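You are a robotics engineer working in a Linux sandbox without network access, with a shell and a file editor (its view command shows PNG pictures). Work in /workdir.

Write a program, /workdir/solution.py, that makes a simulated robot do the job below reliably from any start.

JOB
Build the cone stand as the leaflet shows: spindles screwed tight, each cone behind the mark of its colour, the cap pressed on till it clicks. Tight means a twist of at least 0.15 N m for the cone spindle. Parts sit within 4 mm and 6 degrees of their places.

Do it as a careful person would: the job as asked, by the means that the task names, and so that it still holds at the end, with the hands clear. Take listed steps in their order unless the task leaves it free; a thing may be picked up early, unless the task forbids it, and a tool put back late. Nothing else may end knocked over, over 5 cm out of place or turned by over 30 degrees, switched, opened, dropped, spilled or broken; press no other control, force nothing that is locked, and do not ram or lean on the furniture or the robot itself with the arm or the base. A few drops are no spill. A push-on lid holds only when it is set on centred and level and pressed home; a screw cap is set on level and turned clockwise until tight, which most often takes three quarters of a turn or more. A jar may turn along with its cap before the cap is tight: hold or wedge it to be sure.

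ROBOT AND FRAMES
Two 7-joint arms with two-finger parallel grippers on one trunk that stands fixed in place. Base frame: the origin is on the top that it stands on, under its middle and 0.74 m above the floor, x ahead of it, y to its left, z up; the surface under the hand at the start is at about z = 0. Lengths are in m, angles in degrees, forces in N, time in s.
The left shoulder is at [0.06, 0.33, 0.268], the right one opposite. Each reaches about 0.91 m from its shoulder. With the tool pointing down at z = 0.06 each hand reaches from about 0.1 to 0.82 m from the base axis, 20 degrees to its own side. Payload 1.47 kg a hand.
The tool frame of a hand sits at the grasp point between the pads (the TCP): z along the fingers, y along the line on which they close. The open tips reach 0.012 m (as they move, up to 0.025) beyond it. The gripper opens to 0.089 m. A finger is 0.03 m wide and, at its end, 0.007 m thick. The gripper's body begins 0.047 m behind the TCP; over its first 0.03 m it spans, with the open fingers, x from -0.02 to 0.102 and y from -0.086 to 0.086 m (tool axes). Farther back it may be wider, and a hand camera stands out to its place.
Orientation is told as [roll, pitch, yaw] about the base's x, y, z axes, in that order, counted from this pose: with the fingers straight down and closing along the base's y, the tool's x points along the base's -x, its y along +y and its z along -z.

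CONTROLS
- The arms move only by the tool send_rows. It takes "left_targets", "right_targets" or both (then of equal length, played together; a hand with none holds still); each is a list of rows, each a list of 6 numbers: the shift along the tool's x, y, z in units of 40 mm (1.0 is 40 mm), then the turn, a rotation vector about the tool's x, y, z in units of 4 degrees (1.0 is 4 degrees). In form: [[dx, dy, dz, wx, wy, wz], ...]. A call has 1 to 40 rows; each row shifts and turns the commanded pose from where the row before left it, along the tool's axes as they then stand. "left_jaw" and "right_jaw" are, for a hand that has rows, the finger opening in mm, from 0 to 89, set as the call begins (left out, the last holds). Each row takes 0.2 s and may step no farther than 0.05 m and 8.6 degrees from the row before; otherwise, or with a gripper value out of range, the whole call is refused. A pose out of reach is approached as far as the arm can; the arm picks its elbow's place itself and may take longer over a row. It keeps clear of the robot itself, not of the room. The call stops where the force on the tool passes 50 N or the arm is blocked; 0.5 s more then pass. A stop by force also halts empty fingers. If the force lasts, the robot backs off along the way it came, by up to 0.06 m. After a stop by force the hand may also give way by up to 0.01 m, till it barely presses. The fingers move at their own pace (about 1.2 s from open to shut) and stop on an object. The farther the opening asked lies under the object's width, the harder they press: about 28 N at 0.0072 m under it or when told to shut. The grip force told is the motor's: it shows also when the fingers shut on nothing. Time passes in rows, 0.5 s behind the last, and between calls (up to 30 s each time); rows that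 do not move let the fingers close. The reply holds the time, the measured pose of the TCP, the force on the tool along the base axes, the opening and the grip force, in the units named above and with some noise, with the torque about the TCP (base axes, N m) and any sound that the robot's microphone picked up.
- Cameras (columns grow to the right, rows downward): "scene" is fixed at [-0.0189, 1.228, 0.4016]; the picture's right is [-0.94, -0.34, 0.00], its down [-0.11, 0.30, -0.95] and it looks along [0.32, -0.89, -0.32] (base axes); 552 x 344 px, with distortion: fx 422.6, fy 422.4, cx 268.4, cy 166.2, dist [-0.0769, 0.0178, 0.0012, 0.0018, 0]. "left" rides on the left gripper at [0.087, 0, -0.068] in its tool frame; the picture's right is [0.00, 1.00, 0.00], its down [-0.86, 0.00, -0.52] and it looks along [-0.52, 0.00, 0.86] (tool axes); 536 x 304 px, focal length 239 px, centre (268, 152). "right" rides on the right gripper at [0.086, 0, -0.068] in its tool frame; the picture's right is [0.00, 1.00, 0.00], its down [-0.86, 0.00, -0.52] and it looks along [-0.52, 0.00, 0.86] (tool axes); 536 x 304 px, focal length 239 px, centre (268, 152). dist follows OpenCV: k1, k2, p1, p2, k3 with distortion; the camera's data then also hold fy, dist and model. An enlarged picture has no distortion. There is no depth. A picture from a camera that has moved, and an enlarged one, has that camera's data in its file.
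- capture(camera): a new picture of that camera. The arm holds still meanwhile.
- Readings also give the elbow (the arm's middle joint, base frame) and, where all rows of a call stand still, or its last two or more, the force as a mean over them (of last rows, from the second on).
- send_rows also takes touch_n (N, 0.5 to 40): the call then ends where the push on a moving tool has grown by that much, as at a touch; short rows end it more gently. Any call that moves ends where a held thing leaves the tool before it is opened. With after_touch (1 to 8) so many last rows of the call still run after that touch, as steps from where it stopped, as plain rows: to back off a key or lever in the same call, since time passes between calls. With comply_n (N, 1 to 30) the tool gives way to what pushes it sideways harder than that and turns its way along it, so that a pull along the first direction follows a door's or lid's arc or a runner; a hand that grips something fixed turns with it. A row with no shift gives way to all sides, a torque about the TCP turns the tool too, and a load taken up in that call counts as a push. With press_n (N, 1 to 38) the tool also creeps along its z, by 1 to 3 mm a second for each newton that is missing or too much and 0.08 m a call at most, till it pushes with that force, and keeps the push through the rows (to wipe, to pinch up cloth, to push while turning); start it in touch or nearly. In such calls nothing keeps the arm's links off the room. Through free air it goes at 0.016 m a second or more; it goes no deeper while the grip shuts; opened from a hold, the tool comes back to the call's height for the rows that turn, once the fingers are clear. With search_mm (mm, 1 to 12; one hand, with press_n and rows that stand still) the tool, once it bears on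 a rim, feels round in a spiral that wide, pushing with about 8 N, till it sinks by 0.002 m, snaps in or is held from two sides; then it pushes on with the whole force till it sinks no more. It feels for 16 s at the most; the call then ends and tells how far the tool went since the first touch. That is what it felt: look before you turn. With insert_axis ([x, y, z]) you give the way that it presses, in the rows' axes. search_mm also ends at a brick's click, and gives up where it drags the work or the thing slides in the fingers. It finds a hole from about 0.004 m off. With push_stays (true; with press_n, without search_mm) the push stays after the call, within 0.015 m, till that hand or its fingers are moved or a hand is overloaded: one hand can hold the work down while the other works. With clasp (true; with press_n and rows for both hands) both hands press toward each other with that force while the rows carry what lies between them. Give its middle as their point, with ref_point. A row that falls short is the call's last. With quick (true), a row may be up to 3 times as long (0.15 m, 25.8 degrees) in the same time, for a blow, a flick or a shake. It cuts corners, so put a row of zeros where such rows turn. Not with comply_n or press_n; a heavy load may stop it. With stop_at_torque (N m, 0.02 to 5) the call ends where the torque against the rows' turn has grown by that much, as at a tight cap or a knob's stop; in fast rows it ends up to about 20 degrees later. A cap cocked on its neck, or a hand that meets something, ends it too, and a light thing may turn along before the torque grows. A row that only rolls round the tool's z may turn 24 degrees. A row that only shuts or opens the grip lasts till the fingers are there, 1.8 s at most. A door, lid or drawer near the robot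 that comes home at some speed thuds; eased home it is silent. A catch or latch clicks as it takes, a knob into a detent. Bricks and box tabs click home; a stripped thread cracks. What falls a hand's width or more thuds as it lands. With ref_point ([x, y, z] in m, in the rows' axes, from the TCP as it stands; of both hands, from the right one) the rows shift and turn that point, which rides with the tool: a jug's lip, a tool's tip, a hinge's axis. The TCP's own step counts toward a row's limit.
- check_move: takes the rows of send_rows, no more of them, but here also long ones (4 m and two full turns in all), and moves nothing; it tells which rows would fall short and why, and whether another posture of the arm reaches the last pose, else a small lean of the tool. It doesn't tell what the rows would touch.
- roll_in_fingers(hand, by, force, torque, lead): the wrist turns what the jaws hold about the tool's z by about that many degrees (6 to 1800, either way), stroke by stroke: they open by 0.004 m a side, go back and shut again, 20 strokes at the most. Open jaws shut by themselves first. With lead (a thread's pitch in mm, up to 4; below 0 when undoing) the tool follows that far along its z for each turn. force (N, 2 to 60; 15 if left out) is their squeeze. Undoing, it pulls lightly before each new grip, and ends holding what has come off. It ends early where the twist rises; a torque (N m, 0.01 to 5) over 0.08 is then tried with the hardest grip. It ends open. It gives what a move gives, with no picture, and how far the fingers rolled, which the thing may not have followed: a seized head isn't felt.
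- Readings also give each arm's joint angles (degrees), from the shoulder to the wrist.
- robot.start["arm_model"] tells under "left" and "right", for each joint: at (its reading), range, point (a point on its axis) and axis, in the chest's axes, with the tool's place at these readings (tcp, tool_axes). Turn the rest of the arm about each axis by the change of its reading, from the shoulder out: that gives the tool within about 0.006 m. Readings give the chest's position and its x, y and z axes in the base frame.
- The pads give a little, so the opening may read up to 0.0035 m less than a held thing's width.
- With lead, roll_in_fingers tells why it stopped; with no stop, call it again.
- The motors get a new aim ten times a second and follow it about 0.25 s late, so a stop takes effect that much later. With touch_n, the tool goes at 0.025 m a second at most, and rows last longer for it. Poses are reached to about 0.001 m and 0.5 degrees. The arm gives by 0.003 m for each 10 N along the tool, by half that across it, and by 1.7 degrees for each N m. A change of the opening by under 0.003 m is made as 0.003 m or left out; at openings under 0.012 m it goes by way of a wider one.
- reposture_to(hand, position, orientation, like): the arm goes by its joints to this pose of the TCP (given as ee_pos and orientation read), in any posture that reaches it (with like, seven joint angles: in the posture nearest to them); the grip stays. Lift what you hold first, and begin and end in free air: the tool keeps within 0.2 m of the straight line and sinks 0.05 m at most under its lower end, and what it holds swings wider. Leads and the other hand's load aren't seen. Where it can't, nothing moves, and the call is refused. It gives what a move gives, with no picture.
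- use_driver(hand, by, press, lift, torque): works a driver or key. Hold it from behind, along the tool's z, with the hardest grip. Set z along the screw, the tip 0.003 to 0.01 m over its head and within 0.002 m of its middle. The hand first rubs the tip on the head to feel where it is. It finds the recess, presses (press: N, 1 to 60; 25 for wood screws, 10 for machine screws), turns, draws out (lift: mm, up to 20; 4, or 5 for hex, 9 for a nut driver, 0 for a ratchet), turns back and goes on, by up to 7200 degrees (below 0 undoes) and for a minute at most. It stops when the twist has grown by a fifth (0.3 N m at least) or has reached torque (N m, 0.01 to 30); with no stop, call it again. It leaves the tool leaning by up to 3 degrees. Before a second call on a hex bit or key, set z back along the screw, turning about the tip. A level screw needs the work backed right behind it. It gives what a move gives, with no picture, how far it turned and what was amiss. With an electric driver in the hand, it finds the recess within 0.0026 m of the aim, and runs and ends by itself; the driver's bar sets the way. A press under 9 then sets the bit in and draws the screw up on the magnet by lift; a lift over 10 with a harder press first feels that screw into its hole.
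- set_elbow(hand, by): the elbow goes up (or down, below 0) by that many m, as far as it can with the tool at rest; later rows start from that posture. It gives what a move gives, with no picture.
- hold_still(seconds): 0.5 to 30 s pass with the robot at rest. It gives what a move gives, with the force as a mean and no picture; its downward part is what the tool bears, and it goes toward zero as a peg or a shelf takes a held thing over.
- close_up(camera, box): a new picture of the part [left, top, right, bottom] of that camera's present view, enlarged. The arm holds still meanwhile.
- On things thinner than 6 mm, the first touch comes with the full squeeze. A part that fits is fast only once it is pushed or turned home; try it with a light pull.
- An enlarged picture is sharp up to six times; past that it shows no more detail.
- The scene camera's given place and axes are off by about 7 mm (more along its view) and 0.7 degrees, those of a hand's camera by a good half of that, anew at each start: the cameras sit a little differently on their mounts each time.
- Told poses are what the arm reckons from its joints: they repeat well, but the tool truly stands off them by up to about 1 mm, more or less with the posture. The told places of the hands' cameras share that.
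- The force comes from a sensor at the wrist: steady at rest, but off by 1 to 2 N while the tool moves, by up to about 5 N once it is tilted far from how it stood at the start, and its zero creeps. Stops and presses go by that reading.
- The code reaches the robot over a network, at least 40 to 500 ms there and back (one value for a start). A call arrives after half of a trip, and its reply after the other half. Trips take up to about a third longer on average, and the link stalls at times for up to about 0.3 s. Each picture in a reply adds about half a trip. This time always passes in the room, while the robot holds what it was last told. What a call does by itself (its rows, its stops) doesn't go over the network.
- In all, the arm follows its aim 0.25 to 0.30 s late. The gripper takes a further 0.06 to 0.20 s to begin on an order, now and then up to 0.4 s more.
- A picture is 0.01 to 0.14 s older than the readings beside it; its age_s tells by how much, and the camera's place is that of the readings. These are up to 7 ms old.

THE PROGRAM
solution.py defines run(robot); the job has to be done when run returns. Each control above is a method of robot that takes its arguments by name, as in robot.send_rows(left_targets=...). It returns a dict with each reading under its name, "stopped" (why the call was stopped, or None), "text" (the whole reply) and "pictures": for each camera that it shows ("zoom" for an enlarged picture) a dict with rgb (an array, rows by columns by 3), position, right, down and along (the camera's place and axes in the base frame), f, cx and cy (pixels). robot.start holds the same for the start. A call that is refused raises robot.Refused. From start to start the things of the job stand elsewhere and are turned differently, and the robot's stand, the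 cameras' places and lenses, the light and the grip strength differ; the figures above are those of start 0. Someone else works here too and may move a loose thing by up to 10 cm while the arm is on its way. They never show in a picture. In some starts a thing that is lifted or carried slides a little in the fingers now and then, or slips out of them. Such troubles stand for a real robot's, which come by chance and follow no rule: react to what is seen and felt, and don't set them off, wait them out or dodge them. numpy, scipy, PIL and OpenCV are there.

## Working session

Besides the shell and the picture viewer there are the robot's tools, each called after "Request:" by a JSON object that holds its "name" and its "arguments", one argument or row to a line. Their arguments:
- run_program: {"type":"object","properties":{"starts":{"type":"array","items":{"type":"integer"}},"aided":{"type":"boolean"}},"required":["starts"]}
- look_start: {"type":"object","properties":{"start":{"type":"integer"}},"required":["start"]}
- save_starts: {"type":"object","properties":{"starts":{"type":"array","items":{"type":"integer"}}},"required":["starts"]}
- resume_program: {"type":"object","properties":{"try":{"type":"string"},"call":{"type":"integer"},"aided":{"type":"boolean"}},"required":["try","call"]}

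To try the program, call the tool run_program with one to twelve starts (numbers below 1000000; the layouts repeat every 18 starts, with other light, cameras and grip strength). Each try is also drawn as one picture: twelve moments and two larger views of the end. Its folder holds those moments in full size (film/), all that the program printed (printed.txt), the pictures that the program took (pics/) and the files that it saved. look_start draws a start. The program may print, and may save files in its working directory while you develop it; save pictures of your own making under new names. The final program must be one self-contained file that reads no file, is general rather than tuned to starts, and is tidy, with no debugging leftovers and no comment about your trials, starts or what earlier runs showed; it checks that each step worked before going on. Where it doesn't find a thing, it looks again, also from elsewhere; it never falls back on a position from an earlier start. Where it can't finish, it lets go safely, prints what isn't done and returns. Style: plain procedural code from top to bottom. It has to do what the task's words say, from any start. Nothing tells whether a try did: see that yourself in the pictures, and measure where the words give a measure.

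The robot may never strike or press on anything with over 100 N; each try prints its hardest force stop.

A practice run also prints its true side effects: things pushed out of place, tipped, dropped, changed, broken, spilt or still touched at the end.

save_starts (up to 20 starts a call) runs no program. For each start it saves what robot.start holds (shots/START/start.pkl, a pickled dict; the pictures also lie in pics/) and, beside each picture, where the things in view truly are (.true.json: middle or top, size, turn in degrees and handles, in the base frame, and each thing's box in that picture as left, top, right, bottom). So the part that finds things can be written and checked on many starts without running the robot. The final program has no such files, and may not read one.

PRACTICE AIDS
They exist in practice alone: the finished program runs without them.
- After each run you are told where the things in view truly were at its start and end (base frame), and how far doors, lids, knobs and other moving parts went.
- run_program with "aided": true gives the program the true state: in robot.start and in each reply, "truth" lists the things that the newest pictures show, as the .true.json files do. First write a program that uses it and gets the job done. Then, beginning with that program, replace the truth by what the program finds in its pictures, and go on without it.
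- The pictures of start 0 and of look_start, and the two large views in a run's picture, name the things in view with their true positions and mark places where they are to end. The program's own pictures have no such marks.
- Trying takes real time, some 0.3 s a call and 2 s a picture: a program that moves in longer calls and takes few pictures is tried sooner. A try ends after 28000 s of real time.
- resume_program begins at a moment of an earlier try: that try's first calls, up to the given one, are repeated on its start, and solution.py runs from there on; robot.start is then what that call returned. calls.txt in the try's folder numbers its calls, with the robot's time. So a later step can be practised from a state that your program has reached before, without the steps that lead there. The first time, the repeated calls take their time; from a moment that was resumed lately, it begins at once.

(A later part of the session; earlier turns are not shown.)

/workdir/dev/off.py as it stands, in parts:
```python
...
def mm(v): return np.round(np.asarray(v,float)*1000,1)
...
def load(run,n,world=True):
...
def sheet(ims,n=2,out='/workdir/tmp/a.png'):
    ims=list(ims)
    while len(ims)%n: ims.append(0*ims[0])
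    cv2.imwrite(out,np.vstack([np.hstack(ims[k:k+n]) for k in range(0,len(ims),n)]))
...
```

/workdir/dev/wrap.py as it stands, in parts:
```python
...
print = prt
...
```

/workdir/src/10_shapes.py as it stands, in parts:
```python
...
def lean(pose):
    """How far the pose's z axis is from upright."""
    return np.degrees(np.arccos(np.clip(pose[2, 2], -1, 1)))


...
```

```bash
cd /workdir && cat src/80_job.py
```

```text
# ---------------------------------------------------------------- putting parts in their places

def fit(carrier, height, entry):
    """What a part sits on, at which height, and how far above that it first meets it (in mm)."""
    return SimpleNamespace(carrier=carrier, height=height / 1000, entry=entry / 1000)


FITS = {"dish": fit("base", SLAB_TOP, 24), "spindle": fit("base", 32, 12.4),
        "red cone": fit("base", 20, 107), "yellow cone": fit("base", 20, 107),
        "lower pole": fit("base", SLAB_TOP, 34), "upper pole": fit("lower pole", 122, 28),
        "bar": fit("upper pole", 140, 24), "cap": fit("upper pole", 156, 8)}
LOOK_HEIGHT = 0.045


def carrier_of(kind):
    return all_of(FITS[kind].carrier)[0]


def place_of(kind, side):
    """The pose that the part is to have, with its x axis along the base."""
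    carrier = carrier_of(kind).pose
    quarter = 90 * round(heading((inv(carrier) @ state.base.pose)[:, 0]) / 90)
    return carrier @ turn(z=quarter) @ shift(side * STUD_X / 1000, 0, FITS[kind].height)


def part_at(kind, side):
    return next((thing for thing in all_of(kind) if thing.carrier and thing.side == side), None)


def plan_fitting(thing, choices, side):
    """The best way to bring the thing to its place with one of these grasps, or None."""
    place = place_of(thing.kind, side)
    goals = [place @ turn(z=spin) for spin in range(0, 360, GRIPS[thing.kind].spin)]
    plan = best_transfer(thing, [choice for choice in choices if choice.hand == state.main], goals,
                         FITS[thing.kind].entry + LOOK_HEIGHT)
    if plan:
        plan.spin = inv(place) @ plan.goal
    return plan


def make_room(kind):
    """Moves a part to an open place now if the hand could hardly come at it beside the finished stand."""
    thing = all_of(kind)[0]
    state.things.append(new_thing("finished stand", state.base.pose))
    later = [pickup for pickup in pickups(thing) if pickup.hand == state.main and pickup.cost < 6]
    state.things.pop()
    plan = not later and plan_detour(thing, pickups(thing), thing.pose)
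    if plan:
        carry(thing, plan)


def take_part(kind, side):
    """Gets a part into the hand so that it can go to its place, setting it up anew if that is easier."""
    for hand, load in state.loads.items():
        if load:
            load.tries += 1
            plan = measure_load(hand) and load.tries < 3 and plan_fitting(load.thing, [load], side)
            if plan and plan.cost < 6 and load.thing.kind == kind:
                return plan
            put_aside(hand)
    for _ in range(5):
        options = [(thing, pickups(thing)) for thing in all_of(kind) if not thing.carrier and not thing.lost]
        plans = [(plan.cost, thing, plan, None) for thing, choices in options
                 for plan in [plan_fitting(thing, choices, side)] if plan]
        if all(cost > 5 for cost, *_ in plans):
            plans += [(plan.cost + 0.5 + 3 * thing.detours, thing, plan, carry) for thing, choices in options
                      for plan in [plan_detour(thing, choices, thing.pose)] if plan]
        if all(cost > 9 for cost, *_ in plans):
            plans += [(plan.cost / 2 + 8 + 3 * thing.detours, thing, plan, shove) for thing, _ in options
                      for plan in [plan_shove(thing)] if plan]
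        if not plans:
            break
        _, thing, plan, preparation = min(plans, key=lambda entry: entry[0])
        if not preparation:
            pick(thing, plan.pickup)
            return plan
        preparation(thing, plan)
    raise Failed("there is no way to take the %s" % kind)


def step_aside(hand, thing):
    """Moves the hand sideways, if need be, till its load does not hide the thing."""
    load, start, options = state.loads[hand], state.aims[hand], []
    for side in (0, 0.04, -0.04, 0.08, -0.08):
        pose = start @ shift(y=side)
        angles = posture(hand, pose, joints(hand))
        if not side or (angles is not None and path_clearance(hand, angles, line_of(start, pose)) > 0.012):
            load.thing.pose = pose @ inv(load.grasp)
            options.append((min(outline(thing, blank_view(hand, pose)).share, 0.45), -abs(side), side))
    check_load(hand)
    if max(options)[2]:
        move(hand, start @ shift(y=max(options)[2]))


def measure_carrier(hand, kind):
    """Measures anew what a part of this kind is to sit on."""
    carrier = carrier_of(kind)
    before, points = carrier.pose, features(carrier)
    if carrier is state.base:
        frame, spread = before, [0.002, 0.002, 0, 0, 0, 0.7]
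    else:
        frame, spread = state.base.pose @ shift(z=0.035), [0.0005, 0.0005, 0.0005, 0.7, 0.7, 1.2]
    view = take(hand, points[points[:, 2] > points[:, 2].max() - 0.06], 0.025)
    sighting = match(carrier, view, frame, spread, [0.006, 0.006, 0, 0, 0, 0])
    measured, carrier.pose = carrier.pose, before
    if sighting.shown >= 30 and sighting.support < 0.4:
        state.base.lost = True
        raise Failed("the %s is not where it was" % carrier.kind)
    sight = camera(view)[:3, 3] - before[:3, 3]
    is_from_above = sight[2] > 0.6 * norm(sight)
    if sighting.shown >= 30 and (is_from_above or carrier is not state.base or apart(measured, before) > 0.004):
        put(carrier, measured)


def hops(hand, goal, entry):
    """Lowers the held part at its place and tells how far it got past the rim.

    Asked again, it lifts the part and tries the likeliest spot that is left. A small dip means that the hole is near.
    """
    load = state.loads[hand]
    thing = load.thing
    spots = np.mgrid[-0.005:0.005:41j, -0.005:0.005:41j].reshape(2, -1).T
    sight = (middle(thing) - (tcp(hand) @ state.mounts[hand])[:3, 3])[:2]
    along = spots @ sight / norm(sight)
    chance = np.exp(-0.5 * ((spots ** 2).sum(1) - 0.6 * along ** 2) / 0.001 ** 2)
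    if move(hand, raised(goal, entry + 0.005) @ load.grasp, 0.005, touch_n=5)["stopped"]:
        raise Failed("the %s met something above its place" % thing.kind)
    depths = []
    for _ in range(60):
        offset = spots[cv2.blur(chance.reshape(41, 41), (3, 3)).argmax()]
        height = max(thing.pose[2, 3] - goal[2, 3], entry - 0.001) + 0.002
        over = shift(*offset, height) @ goal @ load.grasp
        send(hand, [raised(state.aims[hand], max(0, (over - state.aims[hand])[2, 3])), over, over])
        lower(hand, height - entry + 0.006)
        landed = (thing.pose - goal)[:3, 3]
        if landed[2] > entry + 0.004:
            raise Failed("the %s met something above its place" % thing.kind)
        depths.append(entry - landed[2])
        yield depths[-1]
        distance = norm(spots - landed[:2], axis=1)
        chance *= 1 - 0.9 * np.exp(-(distance / 0.0007) ** 4)
        if depths[-1] > np.median(depths) + 0.0006:
            chance *= 1 + 20 * np.exp(-(distance / 0.001) ** 4)
    raise Failed("the %s does not go into its place" % thing.kind)


def slide_home(hand, goal, entry):
    """Finds the hole or peg with the held part and lets the part down to its seat, giving way where it sticks."""
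    thing = state.loads[hand].thing
    rest = steady_force(hand)
    next(sunk for sunk in hops(hand, goal, entry) if sunk > 0.004)
    for _ in range(8):
        lower(hand, max(thing.pose[2, 3] - goal[2, 3], 0) + 0.002, 4)
        if thing.pose[2, 3] - goal[2, 3] < 0.003:
            return
        push = steady_force(hand) - rest
        move(hand, shift(*np.clip(push[:2] / 3000, -0.001, 0.001), 0.001) @ tcp(hand))
    raise Failed("the %s jams above its place" % thing.kind)


def settle_in(thing, side):
    """Looks, from up to three sides, whether a part that is not in sight elsewhere sits in its place."""
    hand, kind = state.main, thing.kind
    place = place_of(kind, side)
    for pose in itertools.chain([None], itertools.islice(overlooks(hand, place[:3, 3]), 2)):
        if pose is not None:
            travel(hand, pose)
        probe = new_thing(kind, place)
        spread = [0.001, 0.001, 0.004, 1, 1, 2 * (GRIPS[kind].spin >= 90)]
        sighting = match(probe, take(hand, features(probe)), place, spread, [0.002, 0.002, 0.008, 0, 0, 0])
        off = inv(place) @ probe.pose
        highest = 0.004 + (FITS[kind].entry if kind in ("spindle", "cap") else 0)
        if sighting.shown >= 40 and sighting.support > 0.5 and off[2, 3] < highest and lean(off) < 5:
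            thing.pose, thing.carrier, thing.side, thing.lost = place, carrier_of(kind), side, False
            return True
    return False


def put_on(kind, side):
    hand, entry = state.main, FITS[kind].entry
    plan = take_part(kind, side)
    load = state.loads[hand]
    planned = plan.goal @ load.grasp
    state.tried.append(planned)
    travel(hand, raised(planned, plan.rise), plan.angles)
    if not measure_load(hand):
        raise Failed("the %s cannot be made out between the fingers" % kind)
    step_aside(hand, carrier_of(kind))
    measure_carrier(hand, kind)
    goal = place_of(kind, side) @ plan.spin
    if not is_like(goal @ load.grasp, planned, 0.008, 4):
        raise Failed("the %s has slid between the fingers, or its place has shifted" % kind)
    state.retreats[hand] = raised(goal @ load.grasp, plan.rise)
    move_freely(hand, state.retreats[hand])
    if kind == "spindle":
        start_thread(hand, goal, entry)
    elif kind == "cap":
        push_on(hand, goal, entry)
    else:
        slide_home(hand, goal, entry)
    let_go(hand)
    load.thing.lost = True
    retreat(hand)
    if not settle_in(load.thing, side):
        raise Failed("the %s is not seen in its place" % kind)
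    state.tried.pop()


# ---------------------------------------------------------------- screwing and pressing

PITCH = 0.00125
TIGHT = 0.15


def start_thread(hand, goal, entry):
    """Sets the held spindle over its stud, where the thread keeps it upright."""
    next(sunk for sunk in hops(hand, goal, entry) if sunk > 0.002)
    lower(hand, 0.003)


def sweep(hand, centre, room, sign):
    """How far the hand can turn that way about its own axis."""
    arm, angle = state.arms[hand], 0
    while abs(angle) < 110:
        further = angle + 10 * sign
        if (abs(joints(hand)[6] + further * arm.signs[6] * arm.tool[2, 2]) > 150
                or clearance(moved_balls(centre @ turn(z=further), hand_balls(0.03)), room) < 0.012):
            break
        angle = further
    return angle


def roll(hand, centre, end, step, pitch=0.0, **options):
    """Turns the hand about its axis to this angle from the centre pose. Tells whether something stopped it."""
    start = rotation_vector(inv(centre) @ state.aims[hand])[2]
    poses = [centre @ turn(z=angle) @ shift(z=(angle - start) * pitch / 360)
             for angle in np.linspace(start, end, int(abs(end - start) / step) + 2)]
    return bool(send(hand, poses, **options)["stopped"])


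def twist(hand):
    return state.reading[hand + "_moment"][2]


def pull_tight(hand, rest):
    """Turns on in small steps. Returns the twist that two of the readings reached."""
    twists = [0, 0]
    for _ in range(14):
        send(hand, [state.aims[hand] @ turn(z=3)])
        twists = sorted(twists + [twist(hand) - rest])
        if twists[-2] > 1.6 * TIGHT:
            break
    return twists[-2]


def tighten(spindle):
    """Screws the spindle down stroke by stroke, till the twist is well above what the job asks."""
    hand = state.main
    pickup = next((p for p in pickups(spindle) if p.hand == hand and p.tilt == 0), None)
    if not pickup:
        raise Failed("the hand cannot come at the spindle from above")
    state.tried.append(spindle.pose @ pickup.grasp)
    travel(hand, spindle.pose @ pickup.grasp @ shift(z=-BACK_OFF), pickup.angles)
    set_jaw(hand, pickup.opening)
    measure_carrier(hand, "spindle")
    centre, state.retreats[hand] = spindle.pose @ pickup.grasp, tcp(hand)
    if not creep(hand, centre, 0.005):
        raise Failed("the fingers met something on the way to the spindle")
    first, last = (sweep(hand, centre, surroundings(spindle)[2], sign) for sign in (-1, 1))
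    turned, is_down, wanted = 0, False, 1.4 * TIGHT
    while last - first > 45 and turned < 4000:
        roll(hand, centre, first, 23)
        act("hold_still", seconds=0.5)
        rest, reached = twist(hand), 0
        set_jaw(hand, 0)
        if gap(hand) < 0.012:
            spindle.carrier, spindle.lost = None, True
            raise Failed("the spindle is not between the fingers")
        if is_down:
            reached, wanted = pull_tight(hand, rest), max(wanted - 0.01, 1.1 * TIGHT)
            is_down = reached > TIGHT / 2
        else:
            is_down = roll(hand, centre, last, 14, PITCH, stop_at_torque=0.1)
        turned += last - first
        set_jaw(hand, 0.028)
        state.retreats[hand] = tcp(hand) @ shift(z=-BACK_OFF)
        if reached > wanted:
            print("The spindle is tight at %.2f N m." % reached)
            spindle.done = True
            state.tried.pop()
            retreat(hand)
            return measure_carrier(hand, "spindle")
    raise Failed("the spindle does not get tight")


def has_clicked():
    sounds = [line for line in state.reading["text"].splitlines() if line.startswith("heard")]
    return any("snap" in line or "click" in line for line in sounds)


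def push_down(hand, thing, most):
    """Pushes down millimetre by millimetre, up to that force. A click marks the thing as done."""
    rest = force(hand)[2]
    for _ in range(30):
        send(hand, [raised(state.aims[hand], -0.001)])
        thing.done |= has_clicked()
        if force(hand)[2] - rest > (min(most, 12) if thing.done else most):
            break
    send(hand, [raised(tcp(hand), 0.0005)])


def push_on(hand, goal, entry):
    """Sets the held cap on the pole's tip and pushes it as hard as the fingers hold it."""
    cap = state.loads[hand].thing
    for sunk in hops(hand, goal, entry):
        if sunk > 0.0015:
            push_down(hand, cap, 15)
            if cap.done or cap.pose[2, 3] - goal[2, 3] < entry / 2:
                return


def press_home(cap):
    """Presses on the cap with the shut fingertips till it clicks."""
    hand = state.main
    yaw = bearing(hand, middle(cap)) + 180
    over = shift(*middle(cap)[:2], top(cap) + finger_tip(0) + 0.01) @ turn(z=yaw) @ DOWN
    travel(hand, raised(over, 0.04))
    set_jaw(hand, 0)
    state.retreats[hand] = tcp(hand)
    move(hand, over, 0.005, touch_n=3)
    lower(hand, 0.009)
    push_down(hand, cap, 32)
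    retreat(hand)
    if not cap.done:
        raise Failed("no click was heard")


# ---------------------------------------------------------------- the job

def begin(robot):
    vars(state).clear()
    state.robot, state.reading = robot, robot.start
    state.things, state.bulges, state.tried, state.greys = [], [], [], {}
    state.loads, state.retreats = dict.fromkeys(HANDS), dict.fromkeys(HANDS)
    state.aims = {hand: tcp(hand) for hand in HANDS}
    state.arms = {hand: straight_arm(robot.start["arm_model"][hand], robot.start["chest position"]) for hand in HANDS}
    state.mounts = {hand: mount_of(hand, robot.start["pictures"][hand]) for hand in HANDS}
    state.lenses = {hand: new_view(hand, robot.start["pictures"][hand]) for hand in HANDS}
    state.red_side = 1


def open_steps():
    """The leaflet's steps that are not done yet, in its order."""
    steps = [("dish", -1), ("dish", 1), ("spindle", -1), ("spindle", 1), ("yellow cone", -state.red_side),
             ("red cone", state.red_side), ("lower pole", 0), ("upper pole", 0), ("bar", 0), ("cap", 0)]
    return [step for step in steps if not (part_at(*step) and part_at(*step).done)]


def recover(kind, side=None):
    """Takes the hands out of the work, and finds the base and the parts of this kind again if they are lost."""
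    for hand in HANDS:
        if state.retreats[hand] is not None and not state.loads[hand]:
            set_jaw(hand, max(gap(hand), 0.03))
        retreat(hand)
    for thing in [state.base] + all_of(kind):
        may_be_in = thing.kind == kind and side is not None and not part_at(kind, side)
        if thing.lost and not (may_be_in and settle_in(thing, side)):
            find_again(thing)


def prepare(kind):
    recover(kind)
    for hand in HANDS:
        put_aside(hand)
    make_room(kind)


def do_step(kind, side):
    recover(kind, side)
    if not part_at(kind, side):
        put_on(kind, side)
    part = part_at(kind, side)
    if kind == "spindle":
        tighten(part)
    if kind == "cap" and not part.done:
        press_home(part)
    part.done = True


def persist(tries, action, *arguments):
    """Does the action, beginning anew when it fails. Tells whether it was done."""
    for _ in range(tries):
        try:
            action(*arguments)
            return True
        except Failed as trouble:
            print("Trouble: %s." % trouble)
    return False


def inspect():
    """Looks over the stand. A part that is not seen in its place counts as not done."""
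    hand = state.main
    views = [look_from(hand, pose) for pose in itertools.islice(overlooks(hand, middle(state.base)), 3)]
    for part in state.things:
        if part.carrier:
            sightings = [match_resting(new_thing(part.kind, part.pose), view, 0.004) for view in views]
            supports = [sighting.support for sighting in sightings if sighting.share > 0.3]
            if supports and max(supports) < 0.3:
                part.carrier, part.lost, part.done = None, True, False


def stand_back(hand):
    """Lets go of what is still held and takes the hand clear of the work."""
    retreat(hand)
    put_aside(hand)
    rise(hand)
    if hand == state.main:
        park(hand)


def build():
    for _ in range(2):
        while open_steps():
            if not persist(8, do_step, *open_steps()[0]):
                return
        persist(2, inspect)
        if not open_steps():
            return


def run(robot):
    begin(robot)
    if persist(3, survey):
        for kind in ("bar", "cap"):
            persist(3, prepare, kind)
        build()
        for hand in HANDS:
            persist(3, stand_back, hand)
    for kind, side in open_steps():
        print("Not done: the %s%s." % (kind, ("", " on the second stud", " on the first stud")[side]))
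```

```bash
cd /workdir && cat dev/build.sh dev/wrap.py dev/off.py dev/drop.py dev/e_drop.py dev/ed.py; cat tmp/sum.sh tmp/lg.sh tmp/ov.sh tmp/v1.py; cat tmp/dry.py
```

```text
#!/bin/bash
# usage: build.sh final | build.sh dev [extra files...]   (RESUME=path for a resumed run)
cd /workdir
if [ "$1" = final ]; then cat src/*.py > solution.py
else shift; { cat src/*.py; echo "RESUME = '$RESUME'"; cat "$@" /dev/null; cat dev/wrap.py; cat dev/post.py 2>/dev/null; } > solution.py; fi
python3 -c "import ast;ast.parse(open('/workdir/solution.py').read())" && wc -l solution.py


# ======================= development wrapper (not part of the final program) =======================
import os, pickle, time, traceback, json, glob, copy, sys
np.set_printoptions(precision=4, suppress=True, linewidth=220)
DEV = SimpleNamespace(calls=0, views=[], truth=None, log=None, t0=time.time(), shots=0)
def say(*a):
    DEV.log.write(' '.join(str(x) for x in a) + '\n'); DEV.log.flush()
def mm(v): return np.round(np.asarray(v, float) * 1000, 1)
def prt(*a):
    say('PRINT', *a); sys.stdout.write(' '.join(str(x) for x in a) + '\n')
print = prt
_act = act
def act(control, **k):
    DEV.calls += 1
    hand = k.get('hand') or k.get('camera') or ('left' if 'left_targets' in k else 'right' if 'right_targets' in k else getattr(state, 'main', 'left'))
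    short = {a: (len(b) if a.endswith('targets') else np.round(b, 3).tolist() if a != 'like' else np.round(b).astype(int).tolist()) for a, b in k.items() if a not in ('hand', 'camera', 'box', 'position', 'orientation')}
    try: r = _act(control, **k)
    except Failed as e:
        say(f'#{DEV.calls} {control} {short} REFUSED {e}'); raise
    if r.get('truth') is not None: DEV.truth = r['truth']
    extra = ' | '.join(l for l in r['text'].split('\n') if l.strip() and not l.startswith(('time_s', 'left_', 'right_', 'chest', 'left joints', 'right joints', 'truth')))
    if 'left_ee_pos' in r:
        say(f"#{DEV.calls} t{r['time_s']:.0f} {control[:6]} {hand[0]} {str(short).replace(hand + '_', '').replace(chr(39), '')} p{mm(r[hand + '_ee_pos'])} F{r[hand + '_contact_force']} M{r[hand + '_moment']} g{r[hand + '_finger_gap'] * 1e3:.1f}", ('q' + str(joints(hand).round().astype(int)).replace('  ', ' ')), 'STOP ' + r['stopped'] if r['stopped'] else '', extra[:400])
    elif control == 'check_move' and 'every row' not in extra: say(f'#{DEV.calls} check', extra[:400])
    return r
_new_view = new_view
def new_view(hand, picture):
    v = _new_view(hand, picture); v.n = len(DEV.views)
    DEV.views.append(v.n)
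    pickle.dump(dict(hand=hand, tool=v.tool, f=v.f, rgb=np.asarray(picture['rgb']), centre=v.centre, robot=v.robot, mount=state.mounts[hand], call=DEV.calls,
                     truth=DEV.truth, things=[(t.kind, t.pose, t.lost, bool(t.carrier)) for t in state.things], gap=gap(hand), load=state.loads[hand] and (state.loads[hand].thing.kind, state.loads[hand].grasp)), open(f'v{v.n:03d}.pkl', 'wb'))
    return v
def overlay(thing, view, sighting, text):
    im = np.ascontiguousarray(view.rgb.astype(np.uint8)[:, :, ::-1])
    o = outline(thing, view)
    for p in project(view, apply(thing.pose, o.points)): cv2.circle(im, (int(p[0] * 8), int(p[1] * 8)), 8, (255, 0, 255), -1, cv2.LINE_AA, 3)
    close = np.abs(sighting.misses) < max(1, 0.0007 / sighting.pixel)
    for p in project(view, apply(thing.pose, sighting.points[close])): cv2.circle(im, (int(p[0] * 8), int(p[1] * 8)), 8, (0, 255, 0), -1, cv2.LINE_AA, 3)
    cv2.putText(im, text, (3, 14), 0, .45, (0, 0, 0), 3); cv2.putText(im, text, (3, 14), 0, .45, (255, 255, 255), 1)
    cv2.imwrite(f'o{DEV.shots:03d}.jpg', im); DEV.shots += 1
_match = match
def match(thing, view, frame, spread, span=None):
    before = thing.pose
    s = _match(thing, view, frame, spread, span)
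    if view.f > 250 or state.loads[view.hand]:
        d = inv(frame) @ thing.pose @ inv(before) @ frame
        say(f'   match o{DEV.shots} v{view.n} {thing.kind} sup {s.support:.2f} n {s.shown} share {s.share:.2f} d {mm(d[:3, 3])} {rotation_vector(d).round(1)} at {mm(thing.pose[:3, 3])}')
        overlay(thing, view, s, f'o{DEV.shots} v{view.n} {thing.kind} {s.support:.2f}')
    return s
def checkpoint(tag):
    keep = {k: v for k, v in vars(state).items() if k not in ('robot', 'reading')}
    pickle.dump((keep, DEV.calls), open(f'c{DEV.calls:03d}.pkl', 'wb'))
    say(f'CHECKPOINT {DEV.calls} {tag} real {time.time() - DEV.t0:.0f}')
def wrap(name, before=None, after=None):
    inner = globals()[name]
    def outer(*a, **k):
        if before: before(*a, **k)
        r = inner(*a, **k)
        if after: after(r, *a, **k)
        return r
    globals()[name] = outer
wrap('pick', lambda t, p: say('PLAN pick', t.kind, p.hand, 'tilt', p.tilt, 'cost', round(p.cost, 1), 'at', mm(t.pose[:3, 3]), 'lean', round(lean(t.pose)), p.angles.round()))
wrap('set_down', lambda h, p: say('DETOUR to', mm(p.goal[:3, 3]), 'lean', round(lean(p.goal)), 'cost', round(p.cost, 1), p.angles.round()))
wrap('shove', lambda t, p: say('PLAN shove', t.kind, 'cost', round(p.cost, 1), mm(p.start[:3, 3]), mm(p.end[:3, 3]), 'lean', round(lean(p.start @ DOWN)), p.angles.round()))
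wrap('do_step', None, lambda r, k, s: checkpoint('done ' + k))
wrap('survey', None, lambda r: checkpoint('surveyed'))
wrap('tighten', lambda s: checkpoint('before tighten'))
wrap('press_home', lambda s: checkpoint('before press'))
wrap('let_go', lambda h: say('   seated', state.loads[h].thing.kind, mm(state.loads[h].thing.pose[:3, 3]), 'lean', round(lean(state.loads[h].thing.pose), 1)))
wrap('find_again', None, lambda r, t: say('NOTE found', t.kind, mm(t.pose[:3, 3]), 'lean', round(lean(t.pose))))
wrap('pull_tight', None, lambda r, h, rest: say('NOTE twist', round(r, 3), 'rest', rest))
wrap('sweep', None, lambda r, *a: say('   stroke', r))
_match_resting = match_resting
def match_resting(thing, view, span=0.012):
    s = _match_resting(thing, view, span)
    if span == 0.004 and view.f < 250: say('NOTE inspect', view.n, thing.kind, 'sup', round(s.support, 2), 'share', round(s.share, 2), mm(thing.pose[:3, 3]))
    return s
_hops = hops
def hops(hand, goal, entry):
    for sunk in _hops(hand, goal, entry):
        say('   rim' , mm((state.loads[hand].thing.pose - goal)[:2, 3]), 'sunk', mm(sunk), force(hand))
        yield sunk
def layout_of(start):
    return int(np.argmin([norm(np.r_[d['left_ee_pos'], d['right_ee_pos']] - np.r_[start['left_ee_pos'], start['right_ee_pos']]) for d in (pickle.load(open(f'/workdir/shots/{s}/start.pkl', 'rb')) for s in range(18))]))
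def restore(robot):
    keep, DEV.calls = pickle.load(open(RESUME, 'rb'))
    vars(state).update(keep); state.robot = robot; state.reading = robot.start
    for t in state.things:
        t.pieces = SHAPES[t.kind]
    state.tried = getattr(state, 'tried', []); state.bulges = getattr(state, 'bulges', [])
    for arm in state.arms.values(): arm.column.pieces = COLUMN
    if 'left_ee_pos' not in robot.start: act('hold_still', seconds=0.5)
_run = run
def run(robot):
    DEV.log = open('log.txt', 'w')
    try:
        if RESUME:
            restore(robot); resumed()
        else: _run(robot)
    except Exception:
        say(traceback.format_exc()); sys.stdout.write(traceback.format_exc())
    finally:
        say('END real', round(time.time() - DEV.t0), 'calls', DEV.calls, 'views', len(DEV.views))
import sys,time,pickle,json,glob,os,numpy as np
exec(''.join(open(f).read() for f in sorted(glob.glob('/workdir/src/*.py'))+['/workdir/dev/truthworld.py']))
np.set_printoptions(precision=3,suppress=True,linewidth=200)
def mm(v): return np.round(np.asarray(v,float)*1000,1)
_st=pickle.load(open('/workdir/shots/0/start.pkl','rb'))
state.reading=_st;state.arms={h:straight_arm(_st['arm_model'][h],_st['chest position']) for h in HANDS};state.loads=dict.fromkeys(HANDS);state.mounts={};state.things=[];state.greys={};state.bulges=[];state.tried=[]
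def rundir(run):
    return f'/workdir/runs/{run[0]:03d}_start{run[1]}' if isinstance(run,tuple) else glob.glob(f"/workdir/runs/{run:03d}_*")[0]
def load(run,n,world=True):
    d=pickle.load(open(f'{rundir(run)}/v{n:03d}.pkl','rb'))
    rgb=d['rgb'].astype(np.float32)
    v=SimpleNamespace(hand=d['hand'],tool=d['tool'],f=d['f'],rgb=rgb,size=np.array(rgb.shape[1::-1]),centre=d['centre'],smooth=cv2.GaussianBlur(rgb,(0,0),.8),robot=d['robot'],d=d,n=n)
    if world:
        state.mounts[v.hand]=d['mount'];state.things=[]
        for k,p,lost,placed in d['things']:
            t=new_thing(k,p);t.lost=lost;state.things.append(t)
    return v
def load7(n):
    c=pickle.load(open('/workdir/runs/007_start1/log.pkl','rb'))[n];h=c['cam'];state.reading=c['reading'];state.things=[]
    m=shift(.0866,0,-.0683)@turn(y=-31.15)@turn(z=90)
    state.mounts[h]=m@shift(-.0022,-.00125,-.0067)@turn(-.18,0,-.1)
    return new_view(h,c)
def draw(v,things,s=2,only=True):
    im=cv2.resize(v.rgb.astype(np.uint8)[:,:,::-1],None,fx=s,fy=s,interpolation=cv2.INTER_CUBIC)
    for t in things:
        o=outline(t,v)
        for p in (project(v,apply(t.pose,o.points))+.5)*s-.5: cv2.circle(im,(int(p[0]*8),int(p[1]*8)),8,(255,0,255),-1,cv2.LINE_AA,3)
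    return im
def sheet(ims,n=2,out='/workdir/tmp/a.png'):
    ims=list(ims)
    while len(ims)%n: ims.append(0*ims[0])
    cv2.imwrite(out,np.vstack([np.hstack(ims[k:k+n]) for k in range(0,len(ims),n)]))
def ovl(v,t,sg,text):
    im=np.ascontiguousarray(v.rgb.astype(np.uint8)[:,:,::-1]);o=outline(t,v)
    for p in project(v,apply(t.pose,o.points)): cv2.circle(im,(int(p[0]*8),int(p[1]*8)),8,(255,0,255),-1,cv2.LINE_AA,3)
    for p in project(v,apply(t.pose,sg.points[np.abs(sg.misses)<max(1,.0007/sg.pixel)])): cv2.circle(im,(int(p[0]*8),int(p[1]*8)),8,(0,255,0),-1,cv2.LINE_AA,3)
    cv2.putText(im,text,(3,14),0,.45,(0,0,0),3);cv2.putText(im,text,(3,14),0,.45,(255,255,255),1);return im
def logged(run,kinds):
    import re
    for l in open(rundir(run)+'/log.txt'):
        m=re.match(r'\s+match o(\d+) v(\d+) (.*) sup (\S+) .* at \[(.*)\]',l)
        if m and m[3] in kinds: yield int(m[2]),m[3],float(m[4]),np.array(m[5].split(),float)/1000
# ---- dev only: lets a carried thing go on purpose, to practise the recovery
DROP = SimpleNamespace(left=None, rng=None, count=0, happened=None, rate={}, most=99)
def drop_seed():
    DROP.rng = np.random.default_rng(int(np.asarray(state.robot.start['pictures']['scene']['rgb']).sum()) if 'scene' in state.robot.start.get('pictures', {}) else 1)
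def do_drop(hand, toward):
    load = state.loads[hand]; DROP.left = None; DROP.count += 1; DROP.happened = load.thing
    say('NOTE drop', load.thing.kind, 'at', mm(middle(load.thing)))
    a = state.aims[hand]; d = toward[:3, 3] - a[:3, 3]; d = d / max(norm(d), 1e-6) * min(norm(d), 0.05)
    state.loads[hand] = None
    _send(hand, [shift(*d * k / 2) @ a for k in (1, 2)], jaw=gap(hand) + 0.012)
    _send(hand, [state.aims[hand]] * 3)
    _send(hand, [state.aims[hand]], jaw=0)
    if gap(hand) > 0.006: _send(hand, [state.aims[hand]], jaw=load.opening); _send(hand, [raised(state.aims[hand], .04)]); _send(hand, [state.aims[hand]], jaw=0)
    state.loads[hand] = load
    check_load(hand)
_send = send
def send(hand, goals, jaw=None, **options):
    if state.loads[hand] and DROP.left is not None:
        way = np.cumsum([apart(a, b) for a, b in zip([state.aims[hand]] + goals, goals)])
        if way[-1] > DROP.left:
            k = int(np.searchsorted(way, DROP.left))
            if k: _send(hand, goals[:k], jaw, **options)
            do_drop(hand, goals[-1] if 'touch_n' not in options else state.aims[hand])
        DROP.left -= way[-1]
    return _send(hand, goals, jaw, **options)
_reposture = reposture
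def reposture(hand, pose, angles):
    if state.loads[hand] and DROP.left is not None:
        d = apart(tcp(hand), pose)
        if d > DROP.left:
            q = joints(hand) + (angles - joints(hand)) * DROP.left / d
            _reposture(hand, forward(hand, q)[1][0], q)
            do_drop(hand, pose)
        DROP.left -= d
    return _reposture(hand, pose, angles)
_pick0 = pick
def pick(thing, pickup):
    if DROP.rng is None: drop_seed()
    reach = 0.1 + norm((middle(thing) - middle(state.base))[:2]) + {'dish': .25, 'spindle': .25, 'red cone': .3, 'yellow cone': .3, 'lower pole': .1, 'upper pole': .2, 'bar': .35, 'cap': .35}[thing.kind]
    DROP.left = DROP.rng.uniform(0.03, reach) if DROP.count < DROP.most and DROP.rng.random() < DROP.rate.get(thing.kind, 0) else None
    _pick0(thing, pickup)
def true_of(thing, near):
    name = {'dish': 'cone dish', 'spindle': 'cone spindle', 'red cone': 'thread cone', 'yellow cone': 'thread cone', 'bar': 'thread guide bar', 'cap': 'pole cap'}.get(thing.kind, thing.kind)
    mine = [t for t in (DEV.truth or []) if t['name'] == name]
    others = [middle(t) for t in standing_things() if t is not thing and t.kind.split()[-1] == thing.kind.split()[-1] and not t.kind.endswith('pole')]
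    mine = [t for t in mine if all(norm(np.array(t['centre']) - o) > 0.015 for o in others)]
    return min(mine, key=lambda t: norm((np.array(t['centre']) - near)[:2]), default=None)
def collect(thing):
    hand = state.main; point = np.r_[middle(thing)[:2], 0.02]; rec = dict(kind=thing.kind, held=thing.pose, index=next(i for i, t in enumerate(state.things) if t is thing), whole=[], zoom=[], fine=[], near=[], truth=None)
    retreat(hand); rise(hand); set_jaw(hand, 0.089)
    for swing in (0, -70, -135, 70, 135):
        pose = viewpoint(hand, point, 0.46, swing, 18)
        if not is_free(hand, pose): continue
        try: travel(hand, pose)
        except Failed as e: say('NOTE', e); continue
        rec['whole'].append(take(hand).n)
        t = true_of(thing, point); rec['truth'] = t or rec['truth']
        rec['zoom'].append(take(hand, point[None], 0.15).n)
        if rec['truth'] and len(rec['fine']) < 3: rec['fine'].append(take(hand, np.array([rec['truth']['centre']]), max(rec['truth']['size']) / 2 + 0.015).n)
    if rec['truth'] and thing.kind in ('cap', 'bar') and rec['truth']['centre'][2] > -0.01:
        for swing in (0, -70, 70, -135, 135):
            pose = viewpoint(hand, np.array(rec['truth']['centre']), 0.24, swing, 35)
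            if len(rec['near']) < 2 and is_free(hand, pose):
                try: travel(hand, pose); rec['near'].append(take(hand, np.array([rec['truth']['centre']]), 0.025).n)
                except Failed as e: say('NOTE', e)
    rec['greys'] = state.greys; rec['area'] = state.area; rec['bulges'] = state.bulges
    pickle.dump(rec, open(f'd{DROP.count:02d}.pkl', 'wb')); checkpoint('collected')
    say('NOTE drop result', DROP.count, thing.kind, rec['truth'] and {k: rec['truth'][k] for k in ('centre', 'yaw', 'tilt', 'foot_top_z')})
    return rec
def tighten(spindle): spindle.done = True
def build():
    drop_seed(); kinds = ['dish', 'spindle', 'yellow cone', 'red cone', 'lower pole', 'upper pole', 'bar', 'cap']
    first = int(DROP.rng.choice([0, 0, 1, 2, 2, 4, 4])); say("NOTE first", first)
    for kind, side in open_steps():
        budget = 0 if kinds.index(kind) < first else (1 if first == 0 and kind != 'dish' else 2 if kind in ('dish', 'spindle', 'bar', 'cap') or first == 4 else 1)
        for attempt in range(4):
            DROP.rate = {kind: 1 if budget else 0}; DROP.happened = None
            if state.reading['time_s'] > 1250: return
            if not budget and kinds.index(kind) >= max(first, 4): break
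            try:
                do_step(kind, side); break
            except Failed as e:
                say('PRINT', e)
                thing = DROP.happened
                if thing is None: continue
                budget -= 1
                try:
                    rec = collect(thing)
                    if not part_at(kind, side) and norm((middle(thing) - place_of(kind, side)[:3, 3])[:2]) < .02 and settle_in(thing, side): thing.done = True; break
                    t = find(kind, middle(thing), [])
                    if not rec['truth'] or norm(middle(t) - rec['truth']['centre']) > 0.008: raise Failed('found wrongly')
                    thing.pose, thing.lost = t.pose, False; say('NOTE found', kind)
                except Failed as e:
                    say('PRINT', e); state.things = [t for t in state.things if t is not thing]
                    if kind in ('lower pole', 'upper pole'): ghost = new_thing(kind, place_of(kind, 0)); ghost.lost = True; ghost.carrier = carrier_of(kind); state.things.append(ghost)
                    break
        if kind in ('lower pole', 'upper pole') and not part_at(kind, 0):
            ghost = new_thing(kind, place_of(kind, 0)); ghost.lost = True; ghost.carrier = carrier_of(kind); state.things.insert(1, ghost)
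def sub(path, old, new):
    s=open(path).read()
    assert s.count(old)==1, (path, old, s.count(old))
    open(path,'w').write(s.replace(old,new))
def cut(path, start, end, new):
    s=open(path).read()
    i=s.index(start); j=s.index(end,i) if end else len(s)
    open(path,'w').write(s[:i]+new+s[j:])
#!/bin/bash
# short story of a run
for d in "$@"; do echo "== $d"; grep -E "PLAN|DETOUR|PRINT|REFUSED|^#[0-9]+ check|END|heard|NOTE (found|twist|drop)|rim|Error|File|surveyed" $d/log.txt | sed -E 's/ +/ /g; s/\[ /[/g; s/ \]/]/g; s/; the commanded pose.*//; s/ F\[.*(heard|STOP)/ \1/' | awk '/^ rim/{n++;last=$0;next} {if(n>1)print "   hops",n,last; n=0; print}' | grep -vE "PLAN pick (dish|yellow cone|red cone|lower pole|upper pole|bar|cap) [a-z]+ tilt -?[12]?0 cost [01]\." | cut -c1-${W:-150}; done
#!/bin/bash
# condensed log: lg.sh rundir [from-regex] 
grep -E "match|PLAN|DETOUR|rim|  in |seated|stud|stroke|CHECK|PRINT|STOP|REFUSED|check|END|heard|sound|click|thud|crack|NOTE" $1/log.txt | sed -E 's/ +/ /g; s/\[ /[/g; s/ \]/]/g; s/; the commanded pose.*//; s/\(the readings are from after the stop\)//' | cut -c1-${W:-190}
#!/bin/bash
d=$1; n=$2; shift; shift; python3 /workdir/tmp/tile.py /workdir/tmp/a.png $n $(for k in "$@"; do printf "$d/o%03d.jpg " $k; done)
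exec(open('/workdir/dev/off.py').read())
run=sys.argv[1]; ids=eval(sys.argv[2]); ims=[]
for n in ids:
    d=pickle.load(open(f'/workdir/runs/{run}/v{n:03d}.pkl','rb'))
    im=np.ascontiguousarray(d['rgb'][:,:,::-1]);cv2.putText(im,f"v{n} c{d['call']}",(3,14),0,.5,(0,0,255),1);ims.append(im)
    if len(sys.argv)>3: print(n,[t for t in d['truth'] if t['name']==sys.argv[3]])
while len(ims)%3: ims.append(ims[0]*0)
cv2.imwrite('/workdir/tmp/a.png',np.vstack([np.hstack(ims[i:i+3]) for i in range(0,len(ims),3)]))
# kinematic dry run without vision:  dry.py "[layouts]" [seed]
__name__='x'
exec(open('/workdir/tmp/t3.py').read().split('def pick(t,p)')[0])
class Fake:
    class Refused(Exception): pass
    def put(s,h,pose,q):
        r=dict(state.reading);r[h+'_ee_pos']=pose[:3,3].tolist();r[h+'_orientation']=Rotation.from_matrix((pose@DOWN)[:3,:3]).as_euler('xyz',degrees=True).tolist();r[h+'_joint angles']=list(q);r['stopped']=None;r['text']='heard: snap';return r
    def send_rows(s,**k):
        h='left' if 'left_targets' in k else 'right';pose=state.aims[h];q=joints(h)
        for row in k[h+'_targets']:
            pose=pose@shift(*np.array(row[:3])*.04)@turn(*np.array(row[3:])*4)
        q2=posture(h,pose,q)
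        if q2 is None: print('      unreachable',mm(pose[:3,3]));pose=tcp(h);q2=q
        r=s.put(h,pose,q2)
        if h+'_jaw' in k: r[h+'_finger_gap']=k[h+'_jaw']/1000 or getattr(s,'width',0)
        return r
    def reposture_to(s,hand,position,orientation,like):
        pose=shift(*position);pose[:3,:3]=Rotation.from_euler('xyz',orientation,degrees=True).as_matrix()
        way=np.linspace(joints(hand),like,40);c=path_clearance(hand,way,forward(hand,way)[1])
        if c<.028: print('      narrow',mm(c),mm(position))
        return s.put(hand,pose@DOWN,like)
    def check_move(s,**k): return dict(text='every row is in reach')
    def hold_still(s,**k): return state.reading
take=lambda *a,**k:None
notice_changes=lambda v:False
look_at=lambda *a:None
measure_load=lambda h:True
measure_carrier=lambda *a:None
def settle_in(thing,side):
    thing.pose,thing.carrier,thing.side,thing.lost=place_of(thing.kind,side),carrier_of(thing.kind),side,False;return True
def pull_tight(*a): return .25
_roll=roll
def roll(*a,**k): _roll(*a,**k);return True
_sweep=sweep
def sweep(*a):
    r=_sweep(*a)
    if abs(r)<80: print('      sweep',r)
    return r
def inspect():
    for pose in itertools.islice(overlooks(state.main, middle(state.base)), 3): travel(state.main,pose)
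_pick=pick
def pick(t,p):
    state.robot.width=GRIPS[t.kind].width
    if p.cost>3.5 or lean(t.pose)>30: print('   pick',t.kind,'tilt',p.tilt,'cost',round(p.cost,1),p.angles.round())
    _pick(t,p)
_set_down=set_down
def set_down(h,p): print('   detour',state.loads[h].thing.kind,round(lean(p.goal)),mm(p.goal[:2,3]),round(p.cost,1));_set_down(h,p)
def find_again(t): t.lost=False
_shove=shove
def shove(t,p): print('   shove',t.kind,'cost',round(p.cost,1),mm(p.start[:3,3]),mm(p.end[:3,3]),'lean',round(lean(p.start@DOWN)),p.angles.round());_shove(t,p)
_print=print
def print(*a,**k):
    if 'tight at' not in str(a[0]): _print(*a,**k)
def setup(s):
    st=pickle.load(open(f'/workdir/shots/{s}/start.pkl','rb'));f=Fake();f.start=st;begin(f);world(s)
    for h in HANDS: rise(h)
    idle=other(state.main);travel(idle, home(idle, bearing(idle, tcp(idle)[:3, 3]), 0.2));park(idle)
    state.bulges = [SimpleNamespace(pose=shift(*arm_balls(idle, joints(idle))[0, :2]), pieces=BULGE)]
def shuffle(rng):
    for t in state.things:
        if t.kind in GRIPS and not t.kind.endswith('pole') and rng.random()<.3:
            for _ in range(50):
                a=rng.uniform(0,6.3);old=t.pose;t.pose=shift(*rng.uniform(.04,.1)*np.array([np.cos(a),np.sin(a)]))@old
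                pts=apply(t.pose,corners(t))
                if clearance(np.c_[pts,np.zeros(len(pts))],surroundings(t)[1])>.02: break
                t.pose=old
for s in eval(sys.argv[1]):
    t0=time.time();setup(s);print('layout',s,'idle at',mm(tcp(other(state.main))[:3,3]))
    if len(sys.argv)>2: shuffle(np.random.default_rng(int(sys.argv[2])+s*100))
    survey=lambda:None
    begin0,begin=begin,lambda r:None
    run(None);begin=begin0
    print('   end',mm(tcp(state.main)[:3,3]),'time',round(time.time()-t0),flush=True)
```

```bash
cd /workdir && cat > tmp/dl.py <<'EOF'
exec(open('/workdir/dev/off.py').read())
def records():
    for f in sorted(glob.glob('/workdir/runs/022_start*/d*.pkl')):
        r=pickle.load(open(f,'rb'));r['S']=int(f.split('start')[1].split('/')[0]);r['k']=int(f[-6:-4]);yield r
if __name__=='__main__':
  for r in sorted(records(),key=lambda r:r['kind']):
    t=r['truth'];h=r['held']
    print(r['S'],r['k'],r['kind'],'held',mm(h[:3,3]).round().astype(int),round(lean(h)),'|',t and (mm(t['centre']).round().astype(int),round(t['yaw']),round(t['tilt'])),len(r['whole']),len(r['near']))
EOF
python3 tmp/dl.py | sed 's/array//g; s/  */ /g'; python3 - <<'EOF'
import pickle
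r=pickle.load(open('/workdir/runs/022_start72/d01.pkl','rb'));print(r['truth'])
EOF
```

```text
72 7 bar held [301 357 373] 16 | (([296, 363, 30]), 8, 92) 5 2
73 4 bar held [298 426 373] 15 | (([302, 451, 24]), 27, 169) 5 2
74 5 bar held [239 445 339] 0 | (([367, 371, 24]), 44, 14) 5 2
75 5 bar held [314 177 178] 0 | (([337, 209, 8]), 142, 0) 5 2
75 6 bar held [336 208 129] 0 | (([337, 212, 8]), 136, 0) 5 2
76 4 bar held [320 403 374] 15 | (([268, 430, 26]), 1, 180) 5 1
77 2 bar held [292 369 373] 17 | (([305, 448, 29]), 69, 90) 5 2
78 5 bar held [349 362 373] 15 | (([358, 364, 23]), -180, 171) 5 2
80 6 bar held [ 317 -438 135] 0 | (([ 314, -444, 8]), 111, 0) 5 2
82 4 bar held [ 496 -232 304] 1 | (([ 575, -389, 12]), 5, 90) 5 2
83 5 bar held [388 301 280] 4 | (([423, 314, 14]), -82, 45) 5 1
86 10 bar held [225 401 349] 0 | (([227, 400, 197]), 91, 0) 5 2
89 5 bar held [ 42 159 124] 0 | (([ 38, 144, 8]), -5, 0) 4 2
72 8 cap held [130 231 129] 0 | (([165, 217, 12]), 100, 98) 5 2
72 9 cap held [160 221 89] 0 | (([190, 202, 9]), -18, 0) 5 2
74 6 cap held [242 286 174] 0 | (([247, 175, 9]), 30, 180) 5 2
74 7 cap held [234 444 332] 10 | (([481, 342, 9]), 74, 180) 5 2
75 7 cap held [235 247 123] 0 | (([250, 135, 9]), -55, 0) 5 2
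75 8 cap held [332 308 221] 0 | (([302, 273, 12]), -36, 98) 5 1
76 5 cap held [280 321 181] 1 | (([271, 348, 36]), 146, 157) 5 2
77 3 cap held [231 370 319] 0 | (([219, 356, 43]), 123, 127) 5 1
78 6 cap held [188 263 124] 0 | (([ 83, 230, 9]), -57, 180) 5 1
78 7 cap held [260 475 369] 44 | (([528, 748, 12]), -139, 98) 5 2
80 7 cap held [ 88 -149 133] 1 | (([ 113, -233, 12]), -37, 98) 5 1
82 5 cap held [ 287 -386 240] 0 | (([ 194, -247, 12]), -157, 98) 5 0
82 6 cap held [ 196 -250 197] 0 | (([ 251, -336, 9]), 128, 180) 5 2
83 6 cap held [210 257 211] 0 | (([342, 96, 12]), -153, 98) 5 2
83 7 cap held [268 418 377] 12 | (([127, 378, 9]), -167, 180) 5 0
86 1 dish held [225 485 64] 0 | (([225, 486, 25]), -62, 0) 5 0
86 2 dish held [205 679 124] 0 | (([204, 676, 7]), -49, 0) 5 0
86 3 dish held [226 316 87] 0 | (([226, 315, 25]), -159, 0) 5 0
72 5 lower pole held [384 273 44] 0 | (([385, 274, 87]), -92, 0) 5 0
73 1 lower pole held [298 407 94] 0 | (([323, 394, 75]), -59, 0) 5 0
74 3 lower pole held [335 370 85] 0 | (([314, 452, 22]), -40, 79) 5 0
75 3 lower pole held [264 431 96] 0 | (([250, 478, 33]), -71, 84) 5 0
78 3 lower pole held [337 366 86] 0 | (([270, 403, 34]), -103, 77) 5 0
80 4 lower pole held [ 225 -150 97] 0 | (([350, -66, 22]), 105, 101) 5 0
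82 3 lower pole held [ 265 -158 75] 0 | (([ 265, -159, 93]), -135, 0) 5 0
83 3 lower pole held [386 276 78] 0 | (([385, 275, 87]), -96, 0) 5 0
86 8 lower pole held [224 401 88] 0 | (([225, 400, 93]), -90, 0) 5 0
89 4 lower pole held [225 400 65] 0 | (([225, 400, 93]), -90, 0) 5 0
74 2 red cone held [270 407 160] 0 | (([421, 425, 34]), 90, 97) 5 0
75 2 red cone held [270 396 160] 1 | (([411, 497, 34]), -67, 97) 5 0
76 2 red cone held [225 365 100] 0 | (([221, 364, 105]), -97, 0) 5 0
78 2 red cone held [224 366 88] 0 | (([225, 364, 105]), 81, 0) 5 0
80 3 red cone held [ 240 -224 170] 0 | (([ 271, -196, 102]), -163, 0) 5 0
82 2 red cone held [ 325 -219 128] 0 | (([ 324, -217, 108]), 46, 6) 5 0
83 2 red cone held [374 501 75] 0 | (([408, 548, 84]), 91, 0) 5 0
86 7 red cone held [225 316 103] 0 | (([223, 314, 105]), 36, 0) 5 0
89 3 red cone held [225 315 172] 0 | (([252, 329, 155]), -21, 36) 5 0
72 1 spindle held [226 485 72] 0 | (([225, 485, 87]), 76, 0) 5 0
72 2 spindle held [274 305 115] 0 | (([343, 321, 10]), -86, 93) 5 0
72 3 spindle held [296 321 174] 94 | (([256, 381, 33]), -109, 102) 5 0
80 1 spindle held [ 294 -387 140] 94 | (([ 289, -367, 10]), 68, 94) 5 0
86 4 spindle held [296 171 36] 0 | (([296, 170, 48]), -5, 0) 5 0
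86 5 spindle held [295 172 66] 0 | (([230, 196, 10]), 83, 94) 5 0
89 1 spindle held [250 433 85] 0 | (([267, 401, 66]), 44, 0) 5 0
72 6 upper pole held [383 187 178] 1 | (([381, 106, 27]), 90, 105) 5 0
73 2 upper pole held [318 442 270] 15 | (([316, 285, 10]), 76, 92) 5 0
73 3 upper pole held [334 366 277] 92 | (([308, 281, 10]), 75, 92) 5 0
74 4 upper pole held [322 439 267] 15 | (([379, 397, 10]), -60, 92) 5 0
75 4 upper pole held [385 235 88] 1 | (([385, 235, 94]), -90, 0) 5 0
76 3 upper pole held [338 377 154] 0 | (([338, 375, 82]), -87, 0) 5 0
77 1 upper pole held [297 351 179] 0 | (([254, 373, 32]), 88, 84) 5 0
78 4 upper pole held [225 451 263] 0 | (([221, 414, 132]), -121, 18) 5 0
80 5 upper pole held [ 354 -171 270] 15 | (([ 259, -177, 26]), 12, 90) 5 0
83 4 upper pole held [228 398 213] 0 | (([357, 407, 19]), -80, 100) 5 0
86 9 upper pole held [355 239 112] 1 | (([334, 270, 29]), -39, 87) 5 0
72 4 yellow cone held [291 447 171] 0 | (([432, 416, 34]), 95, 97) 5 0
74 1 yellow cone held [224 536 70] 0 | (([225, 536, 105]), 46, 0) 5 0
75 1 yellow cone held [371 408 191] 0 | (([468, 341, 34]), 47, 97) 5 0
76 1 yellow cone held [332 458 152] 0 | (([318, 343, 35]), -17, 97) 5 0
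78 1 yellow cone held [244 531 167] 0 | (([357, 573, 84]), 120, 0) 5 0
80 2 yellow cone held [ 314 -109 171] 0 | (([ 411, -228, 34]), 68, 97) 5 0
82 1 yellow cone held [205 -97 103] 0 | (([205, -97, 105]), 51, 0) 5 0
83 1 yellow cone held [187 517 172] 0 | (([223, 487, 105]), 95, 0) 5 0
86 6 yellow cone held [413 377 154] 0 | (([369, 472, 34]), 10, 97) 5 0
89 2 yellow cone held [279 457 138] 0 | (([421, 426, 34]), 93, 97) 5 0
{'name': 'cone spindle', 'centre': [0.225, 0.485, 0.087], 'size': [0.024, 0.024, 0.095], 'yaw': 76.0, 'tilt': 0, 'foot_top_z': [0.039, 0.134]}
```

```bash
cd /workdir && cat > tmp/d1.py <<'EOF'
__name__='x'
exec(open('/workdir/tmp/dl.py').read())
R={(r['S'],r['k']):r for r in records()}
ims=[]
for key in eval(sys.argv[1]):
    r=R[key]
    for which,idx in eval(sys.argv[2]):
        if idx<len(r[which]):
            v=load((22,r['S']),r[which][idx]);im=np.ascontiguousarray(v.d['rgb'][:,:,::-1]);cv2.putText(im,f"{key} {which}{idx} tilt {r['truth']['tilt']}",(3,14),0,.5,(0,0,255),1)
        else: im=np.zeros((304,536,3),np.uint8)
        ims.append(im)
sheet(ims,3)
EOF
python3 tmp/d1.py "[(74,3),(75,3),(78,3),(80,5)]" "[('zoom',0),('zoom',1),('fine',2)]"
```

```text
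(no output)
```

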